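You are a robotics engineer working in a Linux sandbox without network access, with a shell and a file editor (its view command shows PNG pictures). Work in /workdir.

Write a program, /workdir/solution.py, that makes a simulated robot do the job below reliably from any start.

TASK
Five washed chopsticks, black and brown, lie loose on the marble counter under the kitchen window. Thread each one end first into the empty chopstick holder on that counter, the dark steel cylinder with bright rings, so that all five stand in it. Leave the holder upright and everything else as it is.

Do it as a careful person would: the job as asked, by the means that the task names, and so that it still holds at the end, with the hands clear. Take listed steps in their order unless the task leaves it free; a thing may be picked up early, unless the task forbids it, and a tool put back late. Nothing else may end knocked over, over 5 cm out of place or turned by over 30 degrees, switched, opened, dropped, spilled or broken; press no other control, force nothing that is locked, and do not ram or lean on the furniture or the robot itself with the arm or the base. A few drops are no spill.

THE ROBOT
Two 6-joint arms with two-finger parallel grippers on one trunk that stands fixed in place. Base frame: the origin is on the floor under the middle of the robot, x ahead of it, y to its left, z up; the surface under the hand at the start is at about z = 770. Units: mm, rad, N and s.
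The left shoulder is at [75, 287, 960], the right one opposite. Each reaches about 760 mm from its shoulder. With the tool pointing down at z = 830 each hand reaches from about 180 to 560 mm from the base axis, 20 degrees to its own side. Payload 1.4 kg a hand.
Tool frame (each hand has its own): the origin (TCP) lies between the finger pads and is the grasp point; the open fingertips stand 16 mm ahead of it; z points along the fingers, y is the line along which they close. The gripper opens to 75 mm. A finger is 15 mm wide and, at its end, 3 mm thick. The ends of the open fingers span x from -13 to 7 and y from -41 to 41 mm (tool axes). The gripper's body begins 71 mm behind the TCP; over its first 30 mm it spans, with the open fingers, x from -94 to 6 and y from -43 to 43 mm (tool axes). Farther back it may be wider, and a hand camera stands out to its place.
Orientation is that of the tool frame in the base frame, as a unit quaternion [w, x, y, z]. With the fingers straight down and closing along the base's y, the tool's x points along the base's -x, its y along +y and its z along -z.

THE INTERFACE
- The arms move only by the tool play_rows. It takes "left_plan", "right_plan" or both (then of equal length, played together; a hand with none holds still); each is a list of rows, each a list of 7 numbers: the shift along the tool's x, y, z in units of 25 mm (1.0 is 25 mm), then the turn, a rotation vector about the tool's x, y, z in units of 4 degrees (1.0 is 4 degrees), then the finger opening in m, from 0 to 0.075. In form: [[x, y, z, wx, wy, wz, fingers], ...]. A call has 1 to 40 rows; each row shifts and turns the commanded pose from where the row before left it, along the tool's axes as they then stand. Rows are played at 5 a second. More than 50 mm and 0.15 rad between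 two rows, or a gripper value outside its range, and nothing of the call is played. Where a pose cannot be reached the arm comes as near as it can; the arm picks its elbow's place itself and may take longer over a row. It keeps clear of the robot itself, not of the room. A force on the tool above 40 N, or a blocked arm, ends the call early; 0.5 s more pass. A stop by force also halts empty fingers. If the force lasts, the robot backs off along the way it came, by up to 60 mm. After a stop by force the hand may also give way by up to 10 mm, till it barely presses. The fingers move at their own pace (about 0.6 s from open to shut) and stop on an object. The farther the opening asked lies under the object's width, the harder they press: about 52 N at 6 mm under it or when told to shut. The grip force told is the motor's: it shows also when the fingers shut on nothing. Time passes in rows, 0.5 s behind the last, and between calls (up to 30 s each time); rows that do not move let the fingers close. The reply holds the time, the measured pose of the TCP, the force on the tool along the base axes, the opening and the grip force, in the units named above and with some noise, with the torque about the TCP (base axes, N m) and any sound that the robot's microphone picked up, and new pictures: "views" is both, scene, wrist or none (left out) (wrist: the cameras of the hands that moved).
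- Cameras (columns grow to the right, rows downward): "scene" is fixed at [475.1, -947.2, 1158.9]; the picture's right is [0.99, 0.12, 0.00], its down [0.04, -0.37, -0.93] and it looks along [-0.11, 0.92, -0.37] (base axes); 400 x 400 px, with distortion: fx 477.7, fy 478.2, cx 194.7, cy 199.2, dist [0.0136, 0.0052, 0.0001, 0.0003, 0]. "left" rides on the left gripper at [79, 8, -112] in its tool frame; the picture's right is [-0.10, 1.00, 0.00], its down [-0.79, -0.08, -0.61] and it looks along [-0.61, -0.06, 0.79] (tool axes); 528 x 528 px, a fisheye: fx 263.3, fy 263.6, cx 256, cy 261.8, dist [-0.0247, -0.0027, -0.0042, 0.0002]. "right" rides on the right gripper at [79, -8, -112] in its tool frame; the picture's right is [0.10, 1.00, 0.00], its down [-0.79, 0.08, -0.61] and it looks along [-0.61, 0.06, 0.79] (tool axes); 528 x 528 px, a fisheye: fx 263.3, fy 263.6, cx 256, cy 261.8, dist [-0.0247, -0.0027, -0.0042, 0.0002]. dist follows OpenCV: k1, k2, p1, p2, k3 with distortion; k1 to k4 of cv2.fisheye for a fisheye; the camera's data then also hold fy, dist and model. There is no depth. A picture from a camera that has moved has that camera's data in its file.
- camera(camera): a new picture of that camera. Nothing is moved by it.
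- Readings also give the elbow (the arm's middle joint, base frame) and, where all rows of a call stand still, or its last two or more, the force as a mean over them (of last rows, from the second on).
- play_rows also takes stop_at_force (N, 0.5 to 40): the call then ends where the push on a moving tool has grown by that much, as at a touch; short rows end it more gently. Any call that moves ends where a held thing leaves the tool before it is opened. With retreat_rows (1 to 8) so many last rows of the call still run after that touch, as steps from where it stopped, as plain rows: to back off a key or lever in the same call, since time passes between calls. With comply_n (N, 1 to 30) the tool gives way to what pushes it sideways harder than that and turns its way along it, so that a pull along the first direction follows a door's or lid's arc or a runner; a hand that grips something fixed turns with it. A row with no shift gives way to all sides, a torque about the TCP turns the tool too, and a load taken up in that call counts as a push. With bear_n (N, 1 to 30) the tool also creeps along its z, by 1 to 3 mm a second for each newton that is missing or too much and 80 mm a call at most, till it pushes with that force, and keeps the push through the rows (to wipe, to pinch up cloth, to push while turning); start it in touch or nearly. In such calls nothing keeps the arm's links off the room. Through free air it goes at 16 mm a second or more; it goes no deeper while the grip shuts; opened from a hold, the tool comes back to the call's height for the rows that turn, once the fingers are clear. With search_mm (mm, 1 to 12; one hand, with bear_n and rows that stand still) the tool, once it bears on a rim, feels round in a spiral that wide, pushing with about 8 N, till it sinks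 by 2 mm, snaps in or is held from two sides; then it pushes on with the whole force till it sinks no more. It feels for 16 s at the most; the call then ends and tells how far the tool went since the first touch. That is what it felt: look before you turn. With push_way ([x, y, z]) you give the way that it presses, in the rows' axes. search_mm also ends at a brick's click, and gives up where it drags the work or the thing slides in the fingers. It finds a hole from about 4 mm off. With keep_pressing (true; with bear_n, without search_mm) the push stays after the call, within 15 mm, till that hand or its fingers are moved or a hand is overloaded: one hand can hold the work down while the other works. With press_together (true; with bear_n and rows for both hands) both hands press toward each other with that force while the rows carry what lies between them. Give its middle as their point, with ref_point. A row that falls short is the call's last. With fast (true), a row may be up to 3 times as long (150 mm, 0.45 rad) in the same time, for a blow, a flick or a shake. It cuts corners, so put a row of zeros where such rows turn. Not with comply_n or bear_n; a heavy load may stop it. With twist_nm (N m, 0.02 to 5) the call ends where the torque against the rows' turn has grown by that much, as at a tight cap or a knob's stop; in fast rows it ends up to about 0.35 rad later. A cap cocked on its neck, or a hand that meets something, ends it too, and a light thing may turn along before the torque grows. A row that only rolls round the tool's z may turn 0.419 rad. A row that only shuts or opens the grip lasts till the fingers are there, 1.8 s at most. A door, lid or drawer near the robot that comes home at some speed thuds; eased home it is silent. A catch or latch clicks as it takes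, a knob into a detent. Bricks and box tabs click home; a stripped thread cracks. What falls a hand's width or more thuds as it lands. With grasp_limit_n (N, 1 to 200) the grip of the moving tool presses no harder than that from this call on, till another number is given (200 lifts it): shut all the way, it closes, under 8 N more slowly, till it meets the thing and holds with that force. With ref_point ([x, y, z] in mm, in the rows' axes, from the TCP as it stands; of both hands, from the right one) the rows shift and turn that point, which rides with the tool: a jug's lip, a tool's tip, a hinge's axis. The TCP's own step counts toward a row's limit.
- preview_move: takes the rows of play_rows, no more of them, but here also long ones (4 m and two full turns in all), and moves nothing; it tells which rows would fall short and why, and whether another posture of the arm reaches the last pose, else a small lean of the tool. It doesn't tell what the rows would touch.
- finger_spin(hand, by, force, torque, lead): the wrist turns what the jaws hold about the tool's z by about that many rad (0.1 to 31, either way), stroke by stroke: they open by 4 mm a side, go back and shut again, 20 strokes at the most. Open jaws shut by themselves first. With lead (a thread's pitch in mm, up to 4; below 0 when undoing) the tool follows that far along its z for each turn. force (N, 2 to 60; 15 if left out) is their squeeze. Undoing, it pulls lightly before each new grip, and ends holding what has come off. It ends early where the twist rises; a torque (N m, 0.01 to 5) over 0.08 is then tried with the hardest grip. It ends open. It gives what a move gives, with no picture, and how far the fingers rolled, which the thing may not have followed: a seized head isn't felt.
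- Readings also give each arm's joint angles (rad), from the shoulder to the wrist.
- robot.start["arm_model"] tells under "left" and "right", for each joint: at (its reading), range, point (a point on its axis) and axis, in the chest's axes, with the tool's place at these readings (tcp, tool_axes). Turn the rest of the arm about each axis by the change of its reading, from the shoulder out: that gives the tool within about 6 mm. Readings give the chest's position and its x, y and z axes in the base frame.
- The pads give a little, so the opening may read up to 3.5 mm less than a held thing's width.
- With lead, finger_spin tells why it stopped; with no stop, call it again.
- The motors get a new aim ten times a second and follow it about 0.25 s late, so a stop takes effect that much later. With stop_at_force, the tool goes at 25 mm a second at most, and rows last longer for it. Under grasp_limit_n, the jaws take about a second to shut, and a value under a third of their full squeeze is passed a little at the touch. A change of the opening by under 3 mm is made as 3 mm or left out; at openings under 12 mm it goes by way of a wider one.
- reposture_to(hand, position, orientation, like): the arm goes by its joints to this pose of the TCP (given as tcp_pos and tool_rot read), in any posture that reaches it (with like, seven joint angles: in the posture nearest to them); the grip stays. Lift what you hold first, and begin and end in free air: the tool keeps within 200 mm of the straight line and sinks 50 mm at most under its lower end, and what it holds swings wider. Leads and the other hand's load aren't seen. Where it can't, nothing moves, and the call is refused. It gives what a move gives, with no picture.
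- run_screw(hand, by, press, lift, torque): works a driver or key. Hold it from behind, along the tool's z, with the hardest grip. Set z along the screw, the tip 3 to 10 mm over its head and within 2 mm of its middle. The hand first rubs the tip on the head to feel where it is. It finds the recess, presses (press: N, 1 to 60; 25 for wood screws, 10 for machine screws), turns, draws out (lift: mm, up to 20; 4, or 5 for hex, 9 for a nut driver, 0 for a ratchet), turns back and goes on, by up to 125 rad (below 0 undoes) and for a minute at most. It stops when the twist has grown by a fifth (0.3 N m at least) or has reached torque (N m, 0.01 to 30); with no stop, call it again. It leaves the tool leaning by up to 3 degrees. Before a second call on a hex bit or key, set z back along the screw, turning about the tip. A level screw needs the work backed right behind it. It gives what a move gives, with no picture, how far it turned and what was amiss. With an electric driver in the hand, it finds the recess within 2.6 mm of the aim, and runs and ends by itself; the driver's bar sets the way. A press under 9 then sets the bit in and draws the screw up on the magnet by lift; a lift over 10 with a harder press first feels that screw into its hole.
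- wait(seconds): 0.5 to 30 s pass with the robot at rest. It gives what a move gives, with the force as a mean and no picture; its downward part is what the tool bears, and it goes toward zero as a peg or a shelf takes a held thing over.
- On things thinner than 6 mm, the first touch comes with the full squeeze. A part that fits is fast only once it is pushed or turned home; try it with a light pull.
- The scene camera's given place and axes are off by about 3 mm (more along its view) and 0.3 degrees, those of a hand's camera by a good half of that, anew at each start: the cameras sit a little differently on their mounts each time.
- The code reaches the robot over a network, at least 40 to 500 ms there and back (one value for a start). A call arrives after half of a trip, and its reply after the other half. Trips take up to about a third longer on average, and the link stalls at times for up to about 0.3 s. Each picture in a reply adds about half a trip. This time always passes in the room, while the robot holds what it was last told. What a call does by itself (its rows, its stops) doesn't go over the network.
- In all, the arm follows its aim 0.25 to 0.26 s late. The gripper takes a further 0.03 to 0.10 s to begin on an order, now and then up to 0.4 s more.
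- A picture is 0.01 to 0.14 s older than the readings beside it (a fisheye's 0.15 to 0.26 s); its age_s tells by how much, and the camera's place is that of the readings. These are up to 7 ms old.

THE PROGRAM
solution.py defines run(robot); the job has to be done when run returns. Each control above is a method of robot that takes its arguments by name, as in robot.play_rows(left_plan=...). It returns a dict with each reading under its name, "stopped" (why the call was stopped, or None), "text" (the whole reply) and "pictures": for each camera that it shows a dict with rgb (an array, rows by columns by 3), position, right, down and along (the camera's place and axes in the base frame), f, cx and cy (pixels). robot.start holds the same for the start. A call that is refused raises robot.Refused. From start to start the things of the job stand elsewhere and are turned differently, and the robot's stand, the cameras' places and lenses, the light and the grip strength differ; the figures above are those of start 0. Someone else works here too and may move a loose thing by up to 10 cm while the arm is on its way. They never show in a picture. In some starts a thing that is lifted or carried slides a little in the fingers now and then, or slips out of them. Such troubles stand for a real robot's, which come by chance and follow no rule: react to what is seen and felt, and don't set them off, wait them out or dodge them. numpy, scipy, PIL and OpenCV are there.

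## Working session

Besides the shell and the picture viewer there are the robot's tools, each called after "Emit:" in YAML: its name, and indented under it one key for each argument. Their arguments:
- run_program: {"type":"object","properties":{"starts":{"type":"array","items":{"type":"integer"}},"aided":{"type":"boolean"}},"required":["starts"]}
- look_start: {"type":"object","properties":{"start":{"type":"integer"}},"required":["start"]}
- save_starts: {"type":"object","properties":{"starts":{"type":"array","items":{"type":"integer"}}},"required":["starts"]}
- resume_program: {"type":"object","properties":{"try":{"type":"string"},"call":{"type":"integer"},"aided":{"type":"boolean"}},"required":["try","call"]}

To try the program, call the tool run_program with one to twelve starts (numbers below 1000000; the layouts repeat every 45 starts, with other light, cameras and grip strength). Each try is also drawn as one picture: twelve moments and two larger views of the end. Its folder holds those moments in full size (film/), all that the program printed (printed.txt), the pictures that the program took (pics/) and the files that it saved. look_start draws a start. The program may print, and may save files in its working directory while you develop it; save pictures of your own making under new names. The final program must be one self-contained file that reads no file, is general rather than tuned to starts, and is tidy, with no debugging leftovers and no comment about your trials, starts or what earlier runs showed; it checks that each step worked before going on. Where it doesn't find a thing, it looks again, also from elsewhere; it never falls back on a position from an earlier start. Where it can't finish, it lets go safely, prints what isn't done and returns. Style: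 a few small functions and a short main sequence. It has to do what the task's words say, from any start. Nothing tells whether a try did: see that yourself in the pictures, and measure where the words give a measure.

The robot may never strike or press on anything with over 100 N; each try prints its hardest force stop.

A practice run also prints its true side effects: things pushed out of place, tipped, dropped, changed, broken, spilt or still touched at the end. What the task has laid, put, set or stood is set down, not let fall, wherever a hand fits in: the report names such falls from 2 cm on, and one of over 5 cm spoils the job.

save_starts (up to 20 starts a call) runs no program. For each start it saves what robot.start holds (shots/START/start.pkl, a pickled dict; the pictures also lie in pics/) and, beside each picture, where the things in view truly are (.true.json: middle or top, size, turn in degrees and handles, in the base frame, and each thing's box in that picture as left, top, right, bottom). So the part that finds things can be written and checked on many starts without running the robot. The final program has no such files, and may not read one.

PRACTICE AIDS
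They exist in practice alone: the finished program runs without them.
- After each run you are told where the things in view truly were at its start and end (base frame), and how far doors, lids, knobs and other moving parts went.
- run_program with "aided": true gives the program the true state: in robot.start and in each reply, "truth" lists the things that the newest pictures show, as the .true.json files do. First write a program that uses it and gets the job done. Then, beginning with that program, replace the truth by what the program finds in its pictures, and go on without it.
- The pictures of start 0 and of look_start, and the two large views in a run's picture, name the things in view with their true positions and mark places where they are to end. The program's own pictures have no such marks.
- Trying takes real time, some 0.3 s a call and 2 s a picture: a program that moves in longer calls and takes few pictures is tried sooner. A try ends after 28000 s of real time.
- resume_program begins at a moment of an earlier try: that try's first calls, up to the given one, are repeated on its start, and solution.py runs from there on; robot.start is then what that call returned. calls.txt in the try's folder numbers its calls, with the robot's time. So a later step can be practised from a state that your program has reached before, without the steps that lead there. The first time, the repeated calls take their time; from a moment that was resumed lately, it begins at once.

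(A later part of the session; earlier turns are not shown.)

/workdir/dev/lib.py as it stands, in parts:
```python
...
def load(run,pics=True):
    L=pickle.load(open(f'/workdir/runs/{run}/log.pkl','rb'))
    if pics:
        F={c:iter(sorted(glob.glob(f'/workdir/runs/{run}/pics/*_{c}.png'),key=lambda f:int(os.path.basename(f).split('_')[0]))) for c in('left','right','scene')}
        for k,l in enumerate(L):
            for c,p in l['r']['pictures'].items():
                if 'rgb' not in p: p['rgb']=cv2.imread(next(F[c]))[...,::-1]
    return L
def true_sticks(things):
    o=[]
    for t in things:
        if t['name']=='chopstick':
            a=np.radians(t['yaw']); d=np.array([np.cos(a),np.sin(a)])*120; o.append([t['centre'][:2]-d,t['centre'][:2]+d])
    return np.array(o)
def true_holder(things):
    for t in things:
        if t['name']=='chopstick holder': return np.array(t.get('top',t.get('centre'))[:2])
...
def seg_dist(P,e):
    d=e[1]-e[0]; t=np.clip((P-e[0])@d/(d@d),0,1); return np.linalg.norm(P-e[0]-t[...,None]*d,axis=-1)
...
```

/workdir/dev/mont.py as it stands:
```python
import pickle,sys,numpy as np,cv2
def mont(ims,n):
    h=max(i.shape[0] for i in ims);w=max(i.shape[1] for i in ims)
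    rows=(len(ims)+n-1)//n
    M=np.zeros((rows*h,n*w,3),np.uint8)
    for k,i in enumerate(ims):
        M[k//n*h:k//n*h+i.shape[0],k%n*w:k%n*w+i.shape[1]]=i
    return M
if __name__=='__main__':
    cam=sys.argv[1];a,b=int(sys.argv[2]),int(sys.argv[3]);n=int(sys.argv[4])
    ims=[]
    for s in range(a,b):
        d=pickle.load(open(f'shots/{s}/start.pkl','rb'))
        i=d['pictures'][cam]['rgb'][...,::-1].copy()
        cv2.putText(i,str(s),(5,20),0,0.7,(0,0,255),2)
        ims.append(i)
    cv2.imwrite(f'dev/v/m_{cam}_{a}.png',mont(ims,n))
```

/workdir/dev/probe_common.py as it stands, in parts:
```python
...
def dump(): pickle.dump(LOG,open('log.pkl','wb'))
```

```bash
cd /workdir; cat dev/wrap.py dev/lib.py dev/p3.py
```

```text
# ---- dev wrapper
import pickle as _pk
_run = run
_LOG = []
class _Rec:
    def __init__(s, robot):
        s._r = robot; s.Refused = robot.Refused; s.start = robot.start
        _LOG.append(dict(name='start', args={}, r=robot.start, notes=[]))
    def __getattr__(s, n):
        def f(**k):
            r = getattr(s._r, n)(**k)
            _LOG.append(dict(name=n, args=k, r=r, notes=[]))
            return r
        return f
def note(tag, **k):
    _LOG[-1]['notes'].append((tag, k))
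def run(robot):
    try:
        _run(_Rec(robot))
    finally:
        for l in _LOG:
            l['r'] = dict(l['r']); l['r']['pictures'] = {c: {a: b for a, b in p.items() if a != 'rgb'} for c, p in l['r'].get('pictures', {}).items()}
        _pk.dump(_LOG, open('log.pkl', 'wb'))
import sys,pickle,glob,os,time,numpy as np,cv2
sys.path.insert(0,'/workdir/dev')
from mont import mont
np.set_printoptions(suppress=True,linewidth=220,precision=2)
NOTES=[]
def note(tag,**k): NOTES.append((tag,k))
for f in sorted(glob.glob('/workdir/src/*.py')): exec(compile(open(f).read(),f,'exec'))
def load(run,pics=True):
    L=pickle.load(open(f'/workdir/runs/{run}/log.pkl','rb'))
    if pics:
        F={c:iter(sorted(glob.glob(f'/workdir/runs/{run}/pics/*_{c}.png'),key=lambda f:int(os.path.basename(f).split('_')[0]))) for c in('left','right','scene')}
        for k,l in enumerate(L):
            for c,p in l['r']['pictures'].items():
                if 'rgb' not in p: p['rgb']=cv2.imread(next(F[c]))[...,::-1]
    return L
def true_sticks(things):
    o=[]
    for t in things:
        if t['name']=='chopstick':
            a=np.radians(t['yaw']); d=np.array([np.cos(a),np.sin(a)])*120; o.append([t['centre'][:2]-d,t['centre'][:2]+d])
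    return np.array(o)
def true_holder(things):
    for t in things:
        if t['name']=='chopstick holder': return np.array(t.get('top',t.get('centre'))[:2])
def u8(im): return np.clip(np.nan_to_num(im),0,255).astype(np.uint8)[...,::-1].copy()
def cal_views(s):
    L=load(f'006_start{s}'); E,P=pickle.load(open('/workdir/dev/E.pkl','rb'))[s]; E={k:Build(*b) for k,b in E.items()}
    V=[View(c,l['r'],E[c]) for l in L for c in l['r']['pictures'] if c!='scene']
    return L,V,E
def seg_dist(P,e):
    d=e[1]-e[0]; t=np.clip((P-e[0])@d/(d@d),0,1); return np.linalg.norm(P-e[0]-t[...,None]*d,axis=-1)
def px(p): return tuple(int(round(x)) for x in ((np.array(p)[:2]-CORNER)/CELL)[::-1])

class Arm:
    def __init__(s,robot,side):
        s.robot,s.side=robot,side; s.q=read_joints(robot.start,side)
    def go(s,tcp,axes,**kw):
        q1=inverse(s.side,np.array(tcp,float),axes); assert joint_room(q1)>0.03,(tcp,q1)
        n=2
        while True:
            L=forward(s.side,np.linspace(s.q,q1,n)); R=L.axes
            sh=apply(R[:-1].transpose(0,2,1),np.diff(L.tcp,axis=0)); rv=Rotation.from_matrix(R[:-1].transpose(0,2,1)@R[1:]).as_rotvec()
            if np.linalg.norm(sh,axis=1).max()<45 and np.linalg.norm(rv,axis=1).max()<0.14: break
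            n+=1
        rows=np.c_[sh/25,np.degrees(rv)/4,np.full(n-1,0.075)].tolist()+[[0]*6+[0.075]]*2
        s.q=q1
        return s.robot.play_rows(**{s.side+'_plan':rows},**kw)
VIEWS=[(290,270,1080,0,156,0),(370,230,1000,-15,172,75),(400,230,1000,-15,168,-75),(470,90,1090,-28,135,0)]
def run(robot):
    A={s:Arm(robot,s) for s in SIGN}
    def go(side,v,**k):
        s=SIGN[side]; A[side].go((v[0],v[1]*s,v[2]),aimed(*np.radians([v[3]*s,v[4],v[5]*s])),**k)
    for side in SIGN: go(side,VIEWS[0])
    for side in SIGN:
        for v in VIEWS[1:]+VIEWS[:1]: go(side,v,views='wrist')
```

```bash
cd /workdir; cat dev/p2.py dev/probe_common.py dev/mk.sh; ls runs/005_start0 runs/005_start0/pics | head -70; cat shots/0/pics/*left*.true.json 2>/dev/null | head -c 2500; ls shots/0 shots/0/pics
```

```text
def grasp_R(d,alpha,phi=0):
    d=np.array(d,float);z=np.array([0,0,-1.]);R=np.array([d,np.cross(z,d),z]).T
    return R@rx(np.radians(phi))@ry(np.radians(alpha))
def run(robot):
    LOG.append(dict(side=None,r=robot.start,tag='start'))
    L,R=Arm(robot,'left'),Arm(robot,'right')
    T=[t for t in robot.start['truth'] if t['name']=='chopstick' and t['centre'][1]<-50]
    H=[t for t in robot.start['truth'] if t['name']=='chopstick holder' and 'centre' in t][0]['centre']
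    L.joint([380,130,900],aim(-50,160),'obs')
    for t,al in zip(T[::-1],(15,0)):
        a=np.radians(t['yaw']); d=np.array([np.cos(a),np.sin(a),0]); c=np.array(t['centre'])
        d=-d
        G=grasp_R(d,al); g=c-d*90
        tcp=g-G[:,2]*13
        R.w=0.03
        R.joint(tcp+[0,0,80],G,'above')
        R.line(tcp+[0,0,30],tag='above',views='both')
        for dz in (10,5,0,-4,-8,-12): R.line(tcp+[0,0,dz],tag='down%d'%dz,hold=3)
        R.w=0.0; R.play([(R.p,R.R)]*5,'shut',views='both')
        R.line(tcp+[0,0,60],step=8,tag='lift',views='both')
        R.joint([330,-250,1000],aim(20,150),'lift')
        R.joint([400,-150,1150],aim(30,120),'lift')
        h=np.arctan2(H[1]+300,H[0]-60); I=rz(h)@ry(np.radians(90+al)); dirv=np.array([0,0,-1.])
        top=np.array([H[0],H[1],773+210.])-I[:,2]*13
        R.joint(top+[0,0,190],I,'over',views='both')
        robot.camera(camera='left')
        for dz in (120,60,20,10,0,-5,-10): R.line(top+[0,0,dz],step=10,tag='in%d'%dz,hold=3,**(dict(views='both') if dz in(60,0) else {}))
        R.w=0.02; R.play([(R.p,R.R)]*5,'open',views='both')
        R.line(R.p-I[:,2]*60+[0,0,30],step=10,tag='back',views='both')
        print([t for t in R.r['truth'] if t['name']=='chopstick' and t['tilt']!=0])
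        R.joint([330,-250,1050],aim(0,150),'park')
    dump()
import pickle
LOG=[]
class Arm:
    def __init__(s,robot,side):
        s.robot,s.side=robot,side; s.p,s.R=pose_of(robot.start,side); s.w=0.075; s.r=robot.start
    def rows(s,poses):
        out=[];p,R=s.p,s.R
        for P,Q in poses:
            out.append([*(R.T@(P-p)/25),*(Rot.from_matrix(R.T@Q).as_rotvec(degrees=True)/4),s.w]); p,R=P,Q
        return [[float(x) for x in r] for r in out]
    def play(s,poses,tag='',**kw):
        for k in range(0,len(poses),40):
            part=poses[k:k+40]
            a=dict(kw)
            if k+40<len(poses): a.pop('views',None)
            r=s.robot.play_rows(**{s.side+'_plan':s.rows(part)},**a); s.p,s.R=part[-1]; s.r=r
            LOG.append(dict(side=s.side,cmd=(s.p,s.R),r=r,tag=tag))
            P,Q=pose_of(r,s.side)
            print(tag,s.side,r['clock'],'cmd',s.p.round(1),'err',(P-s.p).round(1),Rot.from_matrix(Q@s.R.T).as_rotvec(degrees=True).round(1),'F',r[s.side+'_force'],'w',r[s.side+'_gripper_width'],r[s.side+'_gripper_force'],r['stopped'])
        return r
    def joint(s,p,R,tag='',hold=2,**kw):
        q0,q1=ik(s.side,s.p,s.R),ik(s.side,np.array(p,float),R)
        if q1 is None: print('unreachable',tag,p); return
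        n=int(max(np.abs(q1-q0).sum()/0.12,1))+1
        while True:
            ps=[fk(s.side,q0+(q1-q0)*t) for t in np.linspace(0,1,n+1)]
            if all(np.linalg.norm(a[0]-b[0])<40 and Rot.from_matrix(a[1].T@b[1]).magnitude()<0.13 for a,b in zip(ps,ps[1:])): break
            n+=1
        return s.play(ps[1:]+[ps[-1]]*hold,tag,**kw)
    def line(s,p,step=20,tag='',hold=2,**kw):
        p=np.array(p,float); n=int(np.linalg.norm(p-s.p)/step)+1
        ps=[(s.p+(p-s.p)*t,s.R) for t in np.linspace(0,1,n+1)[1:]]
        return s.play(ps+[ps[-1]]*hold,tag,**kw)
def aim(head,pitch,roll=0):
    return rz(np.radians(head))@ry(np.radians(pitch))@rz(np.radians(roll))
def dump(): pickle.dump(LOG,open('log.pkl','wb'))
cat /tmp/k.py dev/probe_common.py $1 | sed 's/^            print(tag,s.side/            out(tag,s.side/; s/^        print(\[t/        out([t/' > solution.py; cat >> solution.py <<'F'
def out(*a): print(*a,file=open('out.txt','a'))
F
runs/005_start0:
calls.txt
film
film.png
log.pkl
out.txt
pics
printed.txt
solution.py

runs/005_start0/pics:
000_left.json
000_left.png
000_right.json
000_right.png
000_scene.json
000_scene.png
005_right.json
005_right.png
005_scene.json
005_scene.png
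013_right.json
013_right.png
013_scene.json
013_scene.png
014_right.json
014_right.png
014_scene.json
014_scene.png
018_right.json
018_right.png
018_scene.json
018_scene.png
019_left.json
019_left.png
021_right.json
021_right.png
021_scene.json
021_scene.png
024_right.json
024_right.png
024_scene.json
024_scene.png
027_right.json
027_right.png
027_scene.json
027_scene.png
028_right.json
028_right.png
028_scene.json
028_scene.png
033_right.json
033_right.png
033_scene.json
033_scene.png
041_right.json
041_right.png
041_scene.json
041_scene.png
042_right.json
042_right.png
042_scene.json
042_scene.png
046_right.json
046_right.png
046_scene.json
046_scene.png
047_left.json
047_left.png
049_right.json
{"time_s": 0.0, "things": [{"name": "chopstick", "centre": [303.0, 241.0, 773.0], "size": [240.0, 6.0, 7.0], "yaw": 89.0, "tilt": 0, "foot_top_z": [770.0, 777.0], "box": [278, 131, 429, 176]}, {"name": "chopstick holder", "top": [569.0, -10.0, 773.0], "size": [60.0, 60.0], "yaw": 0.0}, {"name": "chopstick", "centre": [392.0, 131.0, 773.0], "size": [240.0, 6.0, 7.0], "yaw": -95.0, "tilt": 0, "foot_top_z": [770.0, 777.0], "box": [215, 204, 364, 225]}, {"name": "chopstick", "centre": [462.0, 223.0, 773.0], "size": [240.0, 6.0, 7.0], "yaw": -89.0, "tilt": 0, "foot_top_z": [770.0, 777.0], "box": [279, 224, 405, 255]}, {"name": "chopstick", "centre": [388.0, -382.0, 773.0], "size": [240.0, 6.0, 7.0], "yaw": 91.0, "tilt": 0, "foot_top_z": [770.0, 777.0], "box": [21, 251, 83, 274]}, {"name": "chopstick", "centre": [477.0, -202.0, 773.0], "size": [240.0, 6.0, 7.0], "yaw": -85.0, "tilt": 0, "foot_top_z": [770.0, 777.0], "box": [85, 272, 155, 297]}, {"name": "chopstick holder", "centre": [569.0, -10.0, 845.0], "size": [92.0, 88.0, 150.0], "yaw": 0.0, "tilt": 0, "foot_top_z": [770.0, 920.0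], "box": [197, 284, 256, 377]}, {"name": "cooking oil bottle", "centre": [430.0, 450.0, 920.0], "size": [112.0, 112.0, 300.0], "yaw": -59.0, "tilt": 0, "foot_top_z": [770.0, 1070.0], "box": [417, 181, 538, 380]}]}shots/0:
pics
start.pkl

shots/0/pics:
000_left.json
000_left.png
000_left.true.json
000_right.json
000_right.png
000_right.true.json
000_scene.json
000_scene.png
000_scene.true.json
```

View /workdir/start0/pics/000_scene.png

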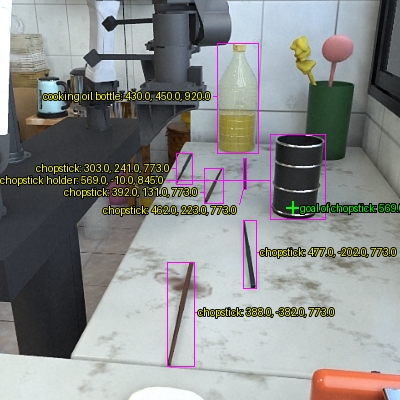

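View /workdir/runs/005_start0/film.png

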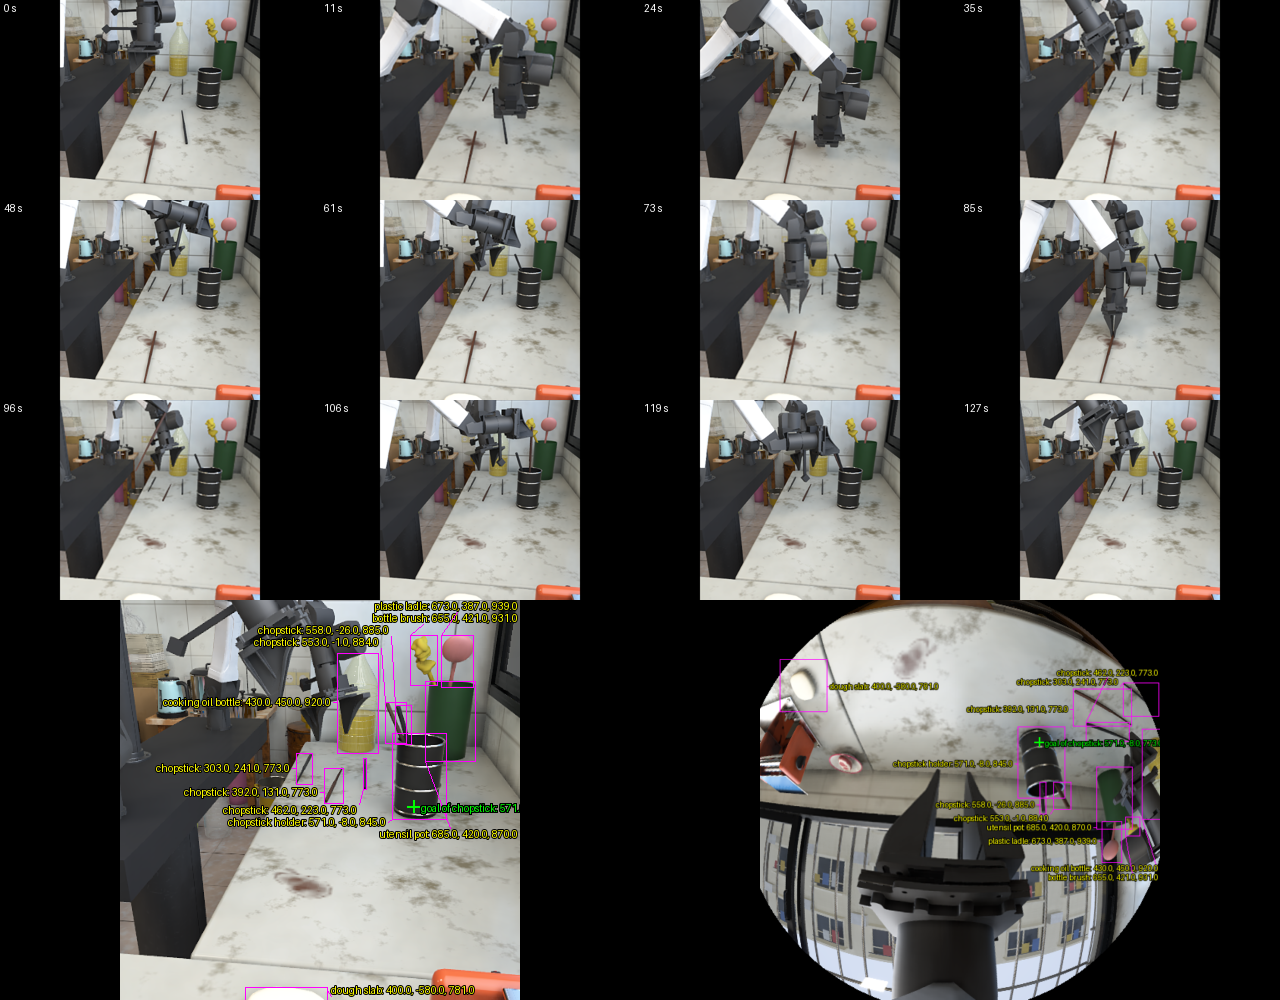

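```bash
cd /workdir; cat runs/005_start0/out.txt | cut -c1-220; cat dev/mont.py; python dev/mont.py 2>/dev/null; python - <<'E'
import cv2,numpy as np
fs=['005_right','013_right','014_right','018_right','019_left','021_right']
im=[cv2.imread(f'runs/005_start0/pics/{f}.png') for f in fs]
cv2.imwrite('dev/v/a.png',np.vstack([np.hstack(im[:3]),np.hstack(im[3:])]))
E
```

```text
obs left 5.6 cmd [380. 130. 900.] err [ 0.3 -1.5  4.6] [-0.  -0.3  0.2] F [-0.1, -1.3, 1.8] w 75.0 0.1 None
above right 11.5 cmd [ 485.1 -295.   865.6] err [-4.2 -0.6  2.1] [-0.3  0.2  0.5] F [-3.3, 0.5, -0.5] w 30.0 0.1 None
above right 13.1 cmd [ 485.1 -295.   815.6] err [ 0.6 -1.6  4. ] [-0.5 -0.6  0.4] F [-1.2, 0.6, 2.5] w 30.0 0.0 None
down10 right 14.9 cmd [ 485.1 -295.   795.6] err [ 1.9 -1.6  4.6] [-0.5 -0.6  0.4] F [0.7, 0.0, 2.2] w 30.0 0.1 None
down5 right 16.3 cmd [ 485.1 -295.   790.6] err [ 1.1 -1.3  5.2] [-0.4 -0.5  0.3] F [-0.1, 0.5, 2.8] w 30.0 0.1 None
down0 right 17.8 cmd [ 485.1 -295.   785.6] err [ 1.4 -2.   4.6] [-0.4 -0.5  0.3] F [-0.6, 0.5, 1.6] w 30.0 0.0 None
down-4 right 19.2 cmd [ 485.1 -295.   781.6] err [ 0.7 -1.6  5. ] [-0.4 -0.5  0.3] F [-0.3, -0.3, 1.0] w 30.0 0.1 None
down-8 right 20.7 cmd [ 485.1 -295.   777.6] err [ 1.1 -1.6  8. ] [-0.5 -0.5  0.2] F [-0.3, -0.5, 3.0] w 30.0 0.1 None
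down-12 right 22.1 cmd [ 485.1 -295.   773.6] err [ 1.2 -1.3 11.7] [-0.3 -0.6  0.4] F [-2.5, -0.6, 4.0] w 30.0 0.1 None
shut right 24.0 cmd [ 485.1 -295.   773.6] err [-4.6 -1.1 11.4] [0.1 0.6 0.1] F [-0.9, -0.9, 4.8] w 4.8 52.4 None
lift right 27.2 cmd [ 485.1 -295.   845.6] err [-3.6  0.9 -9.3] [ 0.1  1.  -0. ] F [-0.1, -0.1, -2.7] w 4.8 52.2 None
lift right 35.0 cmd [ 330. -250. 1000.] err [-0.3  0.7  0.5] [ 0.3  0.7 -0.6] F [2.3, 0.1, 1.7] w 4.8 51.7 None
lift right 37.7 cmd [ 400. -150. 1150.] err [-0.9 -3.4 -2.7] [-0.5  0.4 -0.1] F [-2.1, -1.1, -3.0] w 4.8 52.7 None
over right 42.0 cmd [ 558.1  -16.2 1176.4] err [-4.3 -2.7 -2.1] [-0.6  0.8  0.3] F [-3.7, -2.8, -2.9] w 4.8 52.1 None
in120 right 45.2 cmd [ 558.1  -16.2 1106.4] err [ 1.7  0.7 -7.2] [-0.7  1.1  0.1] F [4.5, 2.4, 1.2] w 4.8 52.2 None
in60 right 47.8 cmd [ 558.1  -16.2 1046.4] err [-0.8 -0.7  7.7] [ 0.  -0.3  0.1] F [0.2, 0.4, 2.4] w 4.8 52.2 None
in20 right 50.2 cmd [ 558.1  -16.2 1006.4] err [-0.5 -0.2  8.1] [-0.1 -0.1  0.2] F [-0.1, 0.4, 2.0] w 4.8 52.1 None
in10 right 51.8 cmd [558.1 -16.2 996.4] err [-0.7  0.2  6.6] [ 0.  -0.2  0.1] F [0.0, 0.2, 2.2] w 4.8 52.4 None
in0 right 53.5 cmd [558.1 -16.2 986.4] err [-0.5  0.3  7.3] [-0.  -0.1  0.1] F [-0.3, 0.3, 2.3] w 4.8 52.1 None
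in-5 right 55.1 cmd [558.1 -16.2 981.4] err [-0.5  0.6  7.9] [ 0.1 -0.3  0.2] F [-0.2, 0.6, 1.8] w 4.8 51.8 None
in-10 right 56.5 cmd [558.1 -16.2 976.4] err [ 1.1  0.6 12.7] [ 0.5 -1.   0.1] F [-0.6, -0.4, 2.8] w 4.8 51.9 None
open right 58.4 cmd [558.1 -16.2 976.4] err [ 0.8  0.2 11.6] [ 0.4 -0.9  0.1] F [-0.3, -0.2, 2.3] w 19.8 0.0 None
back right 61.2 cmd [ 507.7  -44.9 1021.9] err [ 1.4  1.4 -0.7] [-0.  -0.3  0.2] F [5.0, 2.2, -0.2] w 19.8 0.1 None
[{'name': 'chopstick', 'centre': [554.0, -21.0, 882.0], 'size': [240.0, 6.0, 7.0], 'yaw': -149.0, 'tilt': 117, 'foot_top_z': [774.0, 991.0]}]
park right 67.0 cmd [ 330. -250. 1050.] err [-1.4  2.1 -3.9] [0.  0.6 0.7] F [0.0, 0.4, -2.5] w 19.8 0.1 None
above right 72.6 cmd [ 386.4 -292.   866. ] err [-0.2  0.7  3.1] [-0.1 -0.7 -0.1] F [-0.5, 0.5, 1.6] w 30.0 0.0 None
above right 74.3 cmd [ 386.4 -292.   816. ] err [0.7 0.2 3.1] [-0.2 -0.5 -0.2] F [0.2, -0.1, 1.4] w 30.0 0.0 None
down10 right 76.0 cmd [ 386.4 -292.   796. ] err [1.6 0.5 3.6] [-0.1 -0.4 -0.2] F [0.0, 0.2, 1.9] w 30.0 0.1 None
down5 right 77.5 cmd [ 386.4 -292.   791. ] err [1.3 0.4 2.5] [-0.2 -0.3 -0.2] F [0.4, 0.2, 1.9] w 30.0 0.1 None
down0 right 78.9 cmd [ 386.4 -292.   786. ] err [2.3 1.1 3.3] [-0.1 -0.4 -0.1] F [-0.1, 0.0, 2.0] w 30.0 0.1 None
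down-4 right 80.4 cmd [ 386.4 -292.   782. ] err [1.9 1.3 3.9] [-0.1 -0.4 -0.1] F [0.0, -0.4, 2.5] w 30.0 0.1 None
down-8 right 81.8 cmd [ 386.4 -292.   778. ] err [2.  1.3 7.7] [-0.1 -0.4 -0.1] F [1.7, 0.3, 5.1] w 30.0 0.1 None
down-12 right 83.3 cmd [ 386.4 -292.   774. ] err [ 2.   1.2 11.5] [-0.1 -0.4 -0.2] F [-1.0, 1.0, 7.7] w 30.0 0.2 None
shut right 85.2 cmd [ 386.4 -292.   774. ] err [-4.   0.5 11.1] [-0.5  0.8 -0.4] F [-2.2, 0.9, 8.0] w 4.8 51.8 None
lift right 88.3 cmd [ 386.4 -292.   846. ] err [-4.4 -0.8 -5.7] [-0.5  1.  -0.4] F [-0.3, 0.1, -2.1] w 4.8 52.2 None
lift right 93.2 cmd [ 330. -250. 1000.] err [ 2.7 -0.7  0.1] [-0.5 -0.3  0.1] F [2.2, 0.0, 2.2] w 4.8 51.8 None
lift right 95.8 cmd [ 400. -150. 1150.] err [ 0.5 -2.  -4.2] [-0.6  0.7 -0.1] F [-2.0, -1.6, -2.7] w 4.8 51.6 None
over right 100.0 cmd [ 557.7  -16.4 1173. ] err [-3.5 -2.2 -3.6] [-0.6  0.4 -0. ] F [-2.4, -2.9, -1.3] w 4.8 51.8 None
in120 right 103.3 cmd [ 557.7  -16.4 1103. ] err [ 1.2 -0.5  5.1] [-0.2 -0.4 -0.1] F [-0.5, 0.0, 1.8] w 4.8 52.1 None
in60 right 106.0 cmd [ 557.7  -16.4 1043. ] err [-0.3 -0.1 11.3] [ 0.6 -1.4 -0. ] F [1.2, 0.2, 2.0] w 4.8 51.7 None
in20 right 108.3 cmd [ 557.7  -16.4 1003. ] err [ 1.2  0.2 10.9] [ 0.4 -1.3 -0.1] F [-0.1, -0.5, 2.9] w 4.8 51.9 None
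in10 right 110.0 cmd [557.7 -16.4 993. ] err [ 2.6  1.2 22.5] [ 1.4 -2.9 -0.1] F [-1.0, -0.5, 4.1] w 4.8 51.9 None
in0 right 111.6 cmd [557.7 -16.4 983. ] err [ 3.2  1.7 33.4] [ 2.3 -4.6 -0.1] F [-1.8, -0.5, 4.5] w 4.8 52.0 None
in-5 right 113.2 cmd [557.7 -16.4 978. ] err [ 3.4  1.9 39.1] [ 2.8 -5.5  0. ] F [-0.6, 0.9, 5.1] w 5.1 52.2 None
in-10 right 114.7 cmd [557.7 -16.4 973. ] err [ 4.1  1.6 44.7] [ 3.4 -6.5 -0.1] F [-0.4, -0.4, 5.7] w 5.1 52.2 None
open right 116.5 cmd [557.7 -16.4 973. ] err [ 4.   1.7 44.3] [ 3.3 -6.4 -0.2] F [0.1, -1.1, 5.6] w 20.1 0.5 None
back right 119.1 cmd [ 505.6  -46.1 1003. ] err [ 0.9  0.2 -4. ] [-0.2 -0.1 -0.1] F [3.3, 1.3, -1.9] w 20.1 0.1 None
[{'name': 'chopstick', 'centre': [553.0, 0.0, 884.0], 'size': [240.0, 6.0, 7.0], 'yaw': -176.0, 'tilt': 97, 'foot_top_z': [774.0, 993.0]}, {'name': 'chopstick', 'centre': [555.0, -23.0, 885.0], 'size': [240.0, 6.0, 7.0],
park right 126.5 cmd [ 330. -250. 1050.] err [-0.9  3.1 -2.5] [0.3 0.3 0.3] F [0.0, 1.5, -0.6] w 20.1 0.0 None
import pickle,sys,numpy as np,cv2
def mont(ims,n):
    h=max(i.shape[0] for i in ims);w=max(i.shape[1] for i in ims)
    rows=(len(ims)+n-1)//n
    M=np.zeros((rows*h,n*w,3),np.uint8)
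    for k,i in enumerate(ims):
        M[k//n*h:k//n*h+i.shape[0],k%n*w:k%n*w+i.shape[1]]=i
    return M
if __name__=='__main__':
    cam=sys.argv[1];a,b=int(sys.argv[2]),int(sys.argv[3]);n=int(sys.argv[4])
    ims=[]
    for s in range(a,b):
        d=pickle.load(open(f'shots/{s}/start.pkl','rb'))
        i=d['pictures'][cam]['rgb'][...,::-1].copy()
        cv2.putText(i,str(s),(5,20),0,0.7,(0,0,255),2)
        ims.append(i)
    cv2.imwrite(f'dev/v/m_{cam}_{a}.png',mont(ims,n))
```

View /workdir/dev/v/a.png

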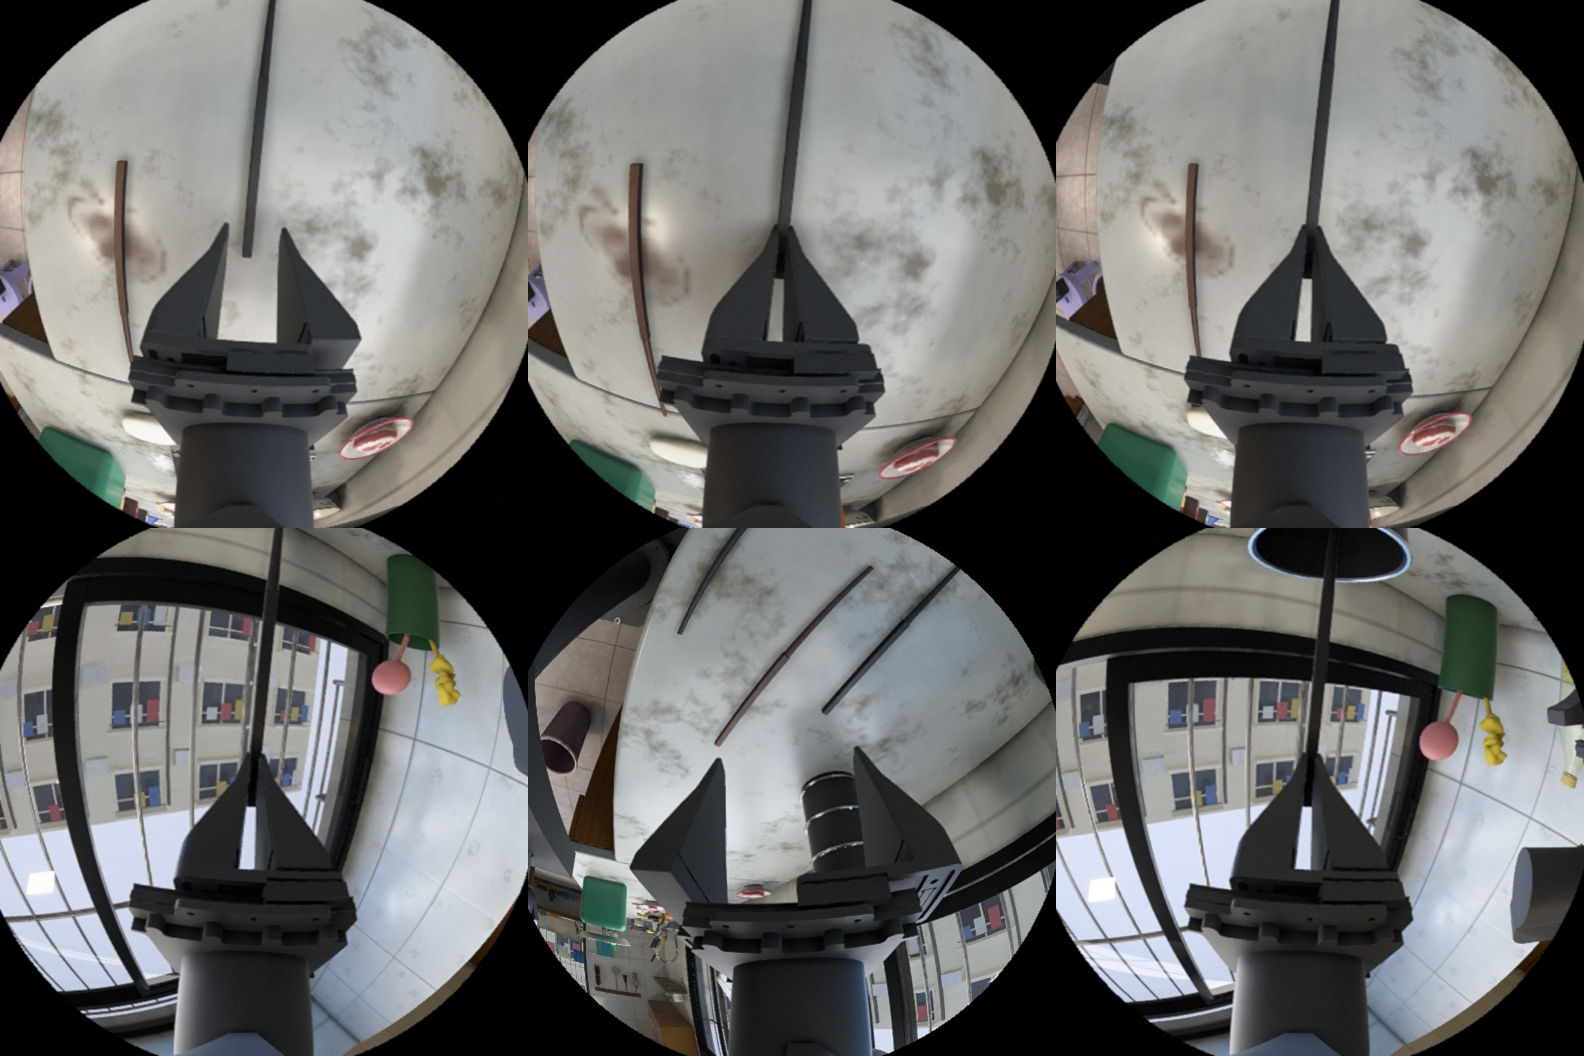

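```bash
cd /workdir; cat > /tmp/a.py <<'E'
exec(open('dev/lib.py').read())
import json
LAY={}
for s in range(30):
    th=[]
    for f in glob.glob(f'shots/{s}/pics/*.true.json'):
        for t in json.load(open(f))['things']:
            if 'centre' in t and not any(t['name']==u['name'] and t['centre']==u['centre'] for u in th): th.append(t)
    S=true_sticks(th); H=true_holder(th)
    LAY[s]=dict(things=th,sticks=S,holder=H)
    print(s,H,[int(np.linalg.norm(H-[60,y])) for y in(300,-300)],len(S),' '.join('(%d,%d,%d|%d)'%(*e.mean(0),np.degrees(np.arctan2(*(e[1]-e[0])[::-1])),seg_dist(H,e)) for e in S),[ (t['name'][:3],t['centre'][:2]) for t in th if t['name'] in('cooking oil bottle',)])
pickle.dump(LAY,open('dev/lay.pkl','wb'))
print({t['name'] for l in LAY.values() for t in l['things']})
E
python /tmp/a.py
```

```text
0 [569. -10.] [595, 585] 5 (303,241,89|298) (392,131,-95|188) (462,223,-89|154) (388,-382,91|311) (477,-202,-84|125) [('coo', [430.0, 450.0])]
1 [640.   0.] [652, 652] 5 (320,145,-80|300) (411,214,-84|238) (540,153,-34|85) (477,-283,89|229) (510,-260,-90|191) []Traceback (most recent call last):
  File "/tmp/a.py", line 11, in <module>
    print(s,H,[int(np.linalg.norm(H-[60,y])) for y in(300,-300)],len(S),' '.join('(%d,%d,%d|%d)'%(*e.mean(0),np.degrees(np.arctan2(*(e[1]-e[0])[::-1])),seg_dist(H,e)) for e in S),[ (t['name'][:3],t['centre'][:2]) for t in th if t['name'] in('cooking oil bottle',)])
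                                  ~^~~~~~~
TypeError: unsupported operand type(s) for -: 'NoneType' and 'list'
```

```bash
cd /workdir; sed -i "s/if 'centre' in t and not any(t\['name'\]==u\['name'\] and t\['centre'\]==u\['centre'\] for u in th)/if not any(t['name']==u['name'] and t.get('centre')==u.get('centre') for u in th)/; s/^    LAY\[s\]=/    if H is None: print(s,'no holder'); continue\n    LAY[s]=/" /tmp/a.py; python /tmp/a.py
```

```text
0 [569. -10.] [595, 585] 5 (303,241,89|298) (392,131,-95|188) (462,223,-89|154) (388,-382,91|311) (477,-202,-84|125) [('coo', [430.0, 450.0])]
1 [640.   0.] [652, 652] 5 (320,145,-80|300) (411,214,-84|238) (540,153,-34|85) (477,-283,89|229) (510,-260,-90|191) []
2 [721.  90.] [693, 767] 5 (385,272,5|289) (559,284,96|167) (591,290,90|152) (490,-241,-122|283) (591,-170,-90|191) [('coo', [430.0, 550.0])]
3 [588.  90.] [568, 656] 5 (316,219,72|298) (410,258,79|207) (534,276,101|74) (383,-271,-70|349) (501,-100,-17|207) [('coo', [430.0, 550.0])]
4 [640. -54.] [679, 630] 5 (303,52,-97|348) (451,112,81|211) (610,171,-20|199) (355,-450,3|423) (510,-314,-90|191) [('coo', [430.0, 450.0])]
5 [740.  90.] [711, 783] 5 (399,295,-135|386) (550,290,90|206) (690,294,-25|164) (550,-200,-90|254) (610,-170,-90|191) [('coo', [430.0, 550.0])]
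6 [640. -41.] [672, 635] 5 (396,107,87|251) (466,156,87|196) (601,148,22|189) (454,-319,-87|248) (510,-301,-90|191) [('coo', [430.0, 450.0])]
7 [544.  40.] [549, 591] 5 (280,166,-89|261) (322,162,-83|209) (510,281,178|239) (320,-364,-97|352) (460,-340,68|271) [('coo', [430.0, 500.0])]
8 [569.  40.] [571, 612] 5 (319,240,90|262) (361,164,92|203) (454,360,-161|340) (377,-268,94|274) (547,-215,134|198) [('coo', [480.0, 500.0])]
9 [692. -10.] [703, 695] 5 (333,264,44|446) (500,171,-107|236) (588,230,-100|176) (471,-332,-90|299) (562,-270,-90|191) [('coo', [430.0, 450.0])]
10 [640.  73.] [622, 689] 5 (323,369,95|353) (445,148,-101|206) (555,276,82|130) (452,-264,79|274) (510,-187,-90|191) [('coo', [430.0, 500.0])]
11 [572.  40.] [574, 614] 5 (307,200,-77|241) (382,240,90|206) (523,288,141|178) (348,-306,57|292) (503,-197,-120|133) [('coo', [430.0, 500.0])]
12 [702. -10.] [712, 704] 5 (390,289,-30|316) (508,79,-160|153) (660,192,-12|188) (486,-409,100|367) (572,-270,-90|191) [('coo', [430.0, 450.0])]
13 [640.  84.] [618, 695] 5 (332,271,121|260) (455,261,92|189) (616,246,-159|159) (414,-245,99|322) (474,-209,-81|252) [('coo', [430.0, 500.0])]
14 [615.  40.] [612, 650] 5 (321,282,-91|320) (441,162,74|200) (547,228,-105|124) (380,-310,-97|319) (551,-212,89|145) [('coo', [480.0, 500.0])]
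15 [740.  90.] [711, 783] 5 (374,220,-114|387) (507,227,-101|254) (640,181,-99|114) (478,-192,-163|287) (610,-170,-90|191) [('coo', [430.0, 550.0])]
16 [606.  40.] [604, 643] 5 (299,141,-106|322) (416,240,90|206) (530,272,120|129) (383,-236,115|320) (502,-156,93|134) [('coo', [430.0, 500.0])]
17 [640. -37.] [670, 636] 5 (374,258,16|361) (453,76,75|209) (640,169,166|199) (431,-367,115|341) (510,-297,-90|191) [('coo', [430.0, 500.0])]
18 [721.  40.] [710, 743] 5 (358,242,-97|386) (531,240,90|206) (608,131,92|109) (496,-241,-87|281) (591,-220,-90|191) [('coo', [430.0, 500.0])]
19 [640. -54.] [679, 630] 5 (345,172,-75|285) (445,93,-89|194) (601,104,-159|161) (422,-372,-106|273) (510,-314,-90|191) [('coo', [430.0, 450.0])]
20 [640. -13.] [659, 647] 5 (342,111,-69|255) (450,187,90|206) (589,270,25|278) (414,-264,97|276) (499,-245,91|181) [('coo', [430.0, 500.0])]
21 [713.  40.] [702, 736] 5 (360,252,151|291) (492,209,-93|232) (634,253,-14|187) (503,-267,87|276) (583,-220,-90|191) [('coo', [430.0, 500.0])]
22 [ 640. -101.] [705, 613] 5 (281,146,-95|390) (448,166,45|323) (626,152,-103|143) (433,-408,97|292) (510,-361,-90|191) [('coo', [430.0, 450.0])]
23 [643. -10.] [660, 651] 5 (351,183,-86|292) (427,181,-92|231) (532,161,-56|83) (431,-371,-163|340) (550,-206,-117|97) [('coo', [480.0, 450.0])]
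24 [627. -10.] [646, 636] 5 (328,302,-94|362) (393,198,97|236) (569,117,22|139) (417,-342,-75|321) (544,-298,-81|197) [('coo', [480.0, 450.0])]
25 [607.  90.] [585, 671] 5 (346,221,101|236) (396,232,88|216) (518,318,-37|155) (389,-262,113|358) (514,-172,-86|174) []
26 [752.  40.] [739, 771] 5 (431,297,-29|293) (570,237,-98|213) (630,166,79|142) (558,-301,90|294) (622,-220,-90|191) [('coo', [480.0, 500.0])]
27 [601.  40.] [600, 638] 5 (337,261,90|282) (443,221,-93|175) (598,275,81|118) (371,-301,-86|325) (493,-143,102|150) [('coo', [430.0, 500.0])]
28 [658.  90.] [633, 713] 5 (367,349,-54|273) (498,327,108|173) (626,304,-87|97) (511,-216,93|241) (551,-158,-96|159) [('coo', [480.0, 550.0])]
29 [640.   1.] [652, 653] 5 (359,177,81|303) (451,111,-92|192) (515,87,93|118) (396,-342,-99|317) (470,-160,-89|176) [('coo', [430.0, 500.0])]
{'cooking oil bottle', 'dough slab', 'chopstick', 'chopstick holder', 'utensil pot', 'plastic ladle', 'bottle brush', 'rice bowl'}
```

```bash
cd /workdir; cat runs/005_start0/calls.txt | cut -c1-150 | sed -n '17,22p'; python - <<'E'
exec(open('dev/lib.py').read())
L=load('006_start2',False)
print(L[3]['r'].keys()); print(L[3]['r']['text']); print({k:(v if k!='rgb' else 0) for k,v in L[3]['r']['pictures']['left'].items()})
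print(L[0]['r'].keys())
E
```

```text
17 47.8 s play_rows
18 50.2 s play_rows
19 51.8 s play_rows
20 53.5 s play_rows
21 55.1 s play_rows
22 56.5 s play_rows
dict_keys(['stopped', 'text', 'clock', 'left_tcp_pos', 'left_tool_rot', 'left_force', 'left_mean force', 'left_moment', 'left_gripper_width', 'left_gripper_force', 'left_joint angles', 'left_elbow', 'right_tcp_pos', 'right_tool_rot', 'right_force', 'right_mean force', 'right_moment', 'right_gripper_width', 'right_gripper_force', 'right_joint angles', 'right_elbow', "left joints allow a turn about the tool's z of", 'chest position', 'chest axes', 'truth', 'pictures'])
clock: 8.2
left_tcp_pos: [368.2, 232.5, 1000.2]
left_tool_rot: [0.059, 0.702, 0.709, 0.036]
left_force: [-1.3, 1.4, -1.9]
left_mean force: [-2.91, 1.89, -1.46]
left_moment: [0.03, 0.01, 0.04]
left_gripper_width: 75.0
left_gripper_force: 0.0
left_joint angles: [0.356, 0.089, 0.0, 1.656, 1.258, 1.588, -1.206]
left_elbow: [100.8, 285.0, 1223.1]
right_tcp_pos: [293.5, -268.2, 1080.4]
right_tool_rot: [0.211, 0.002, 0.978, 0.003]
right_force: [2.1, 0.9, 2.1]
right_mean force: [1.75, 1.4, 2.31]
right_moment: [0.04, -0.05, -0.05]
right_gripper_width: 75.0
right_gripper_force: 0.1
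right_joint angles: [0.148, -0.279, 0.0, 1.665, 1.333, 1.627, 0.14]
right_elbow: [7.9, -308.0, 1213.9]
left joints allow a turn about the tool's z of: [0.698, -3.491]
chest position: [-0.0, 0.1, 960.0]
chest axes: [[1.0, 0.0, 0.0], [0.0, 1.0, 0.0], [0.0, 0.0, 1.0]]
{'position': array([ 359.9,  314.7, 1110.8]), 'right': array([ 0.99, -0.09,  0.14]), 'down': array([-0.15, -0.77,  0.62]), 'along': array([ 0.05, -0.63, -0.77]), 'f': 263.3, 'cx': 256.0, 'cy': 261.8, 'fy': 263.6, 'dist': array([-0.02, -0.  , -0.  ,  0.  ]), 'model': 'fisheye', 'age_s': 0.215}
dict_keys(['stopped', 'text', 'clock', 'left_tcp_pos', 'left_tool_rot', 'left_force', 'left_moment', 'left_gripper_width', 'left_gripper_force', 'left_joint angles', 'left_elbow', 'right_tcp_pos', 'right_tool_rot', 'right_force', 'right_moment', 'right_gripper_width', 'right_gripper_force', 'right_joint angles', 'right_elbow', 'chest position', 'chest axes', 'truth', 'pictures', 'arm_model'])
```

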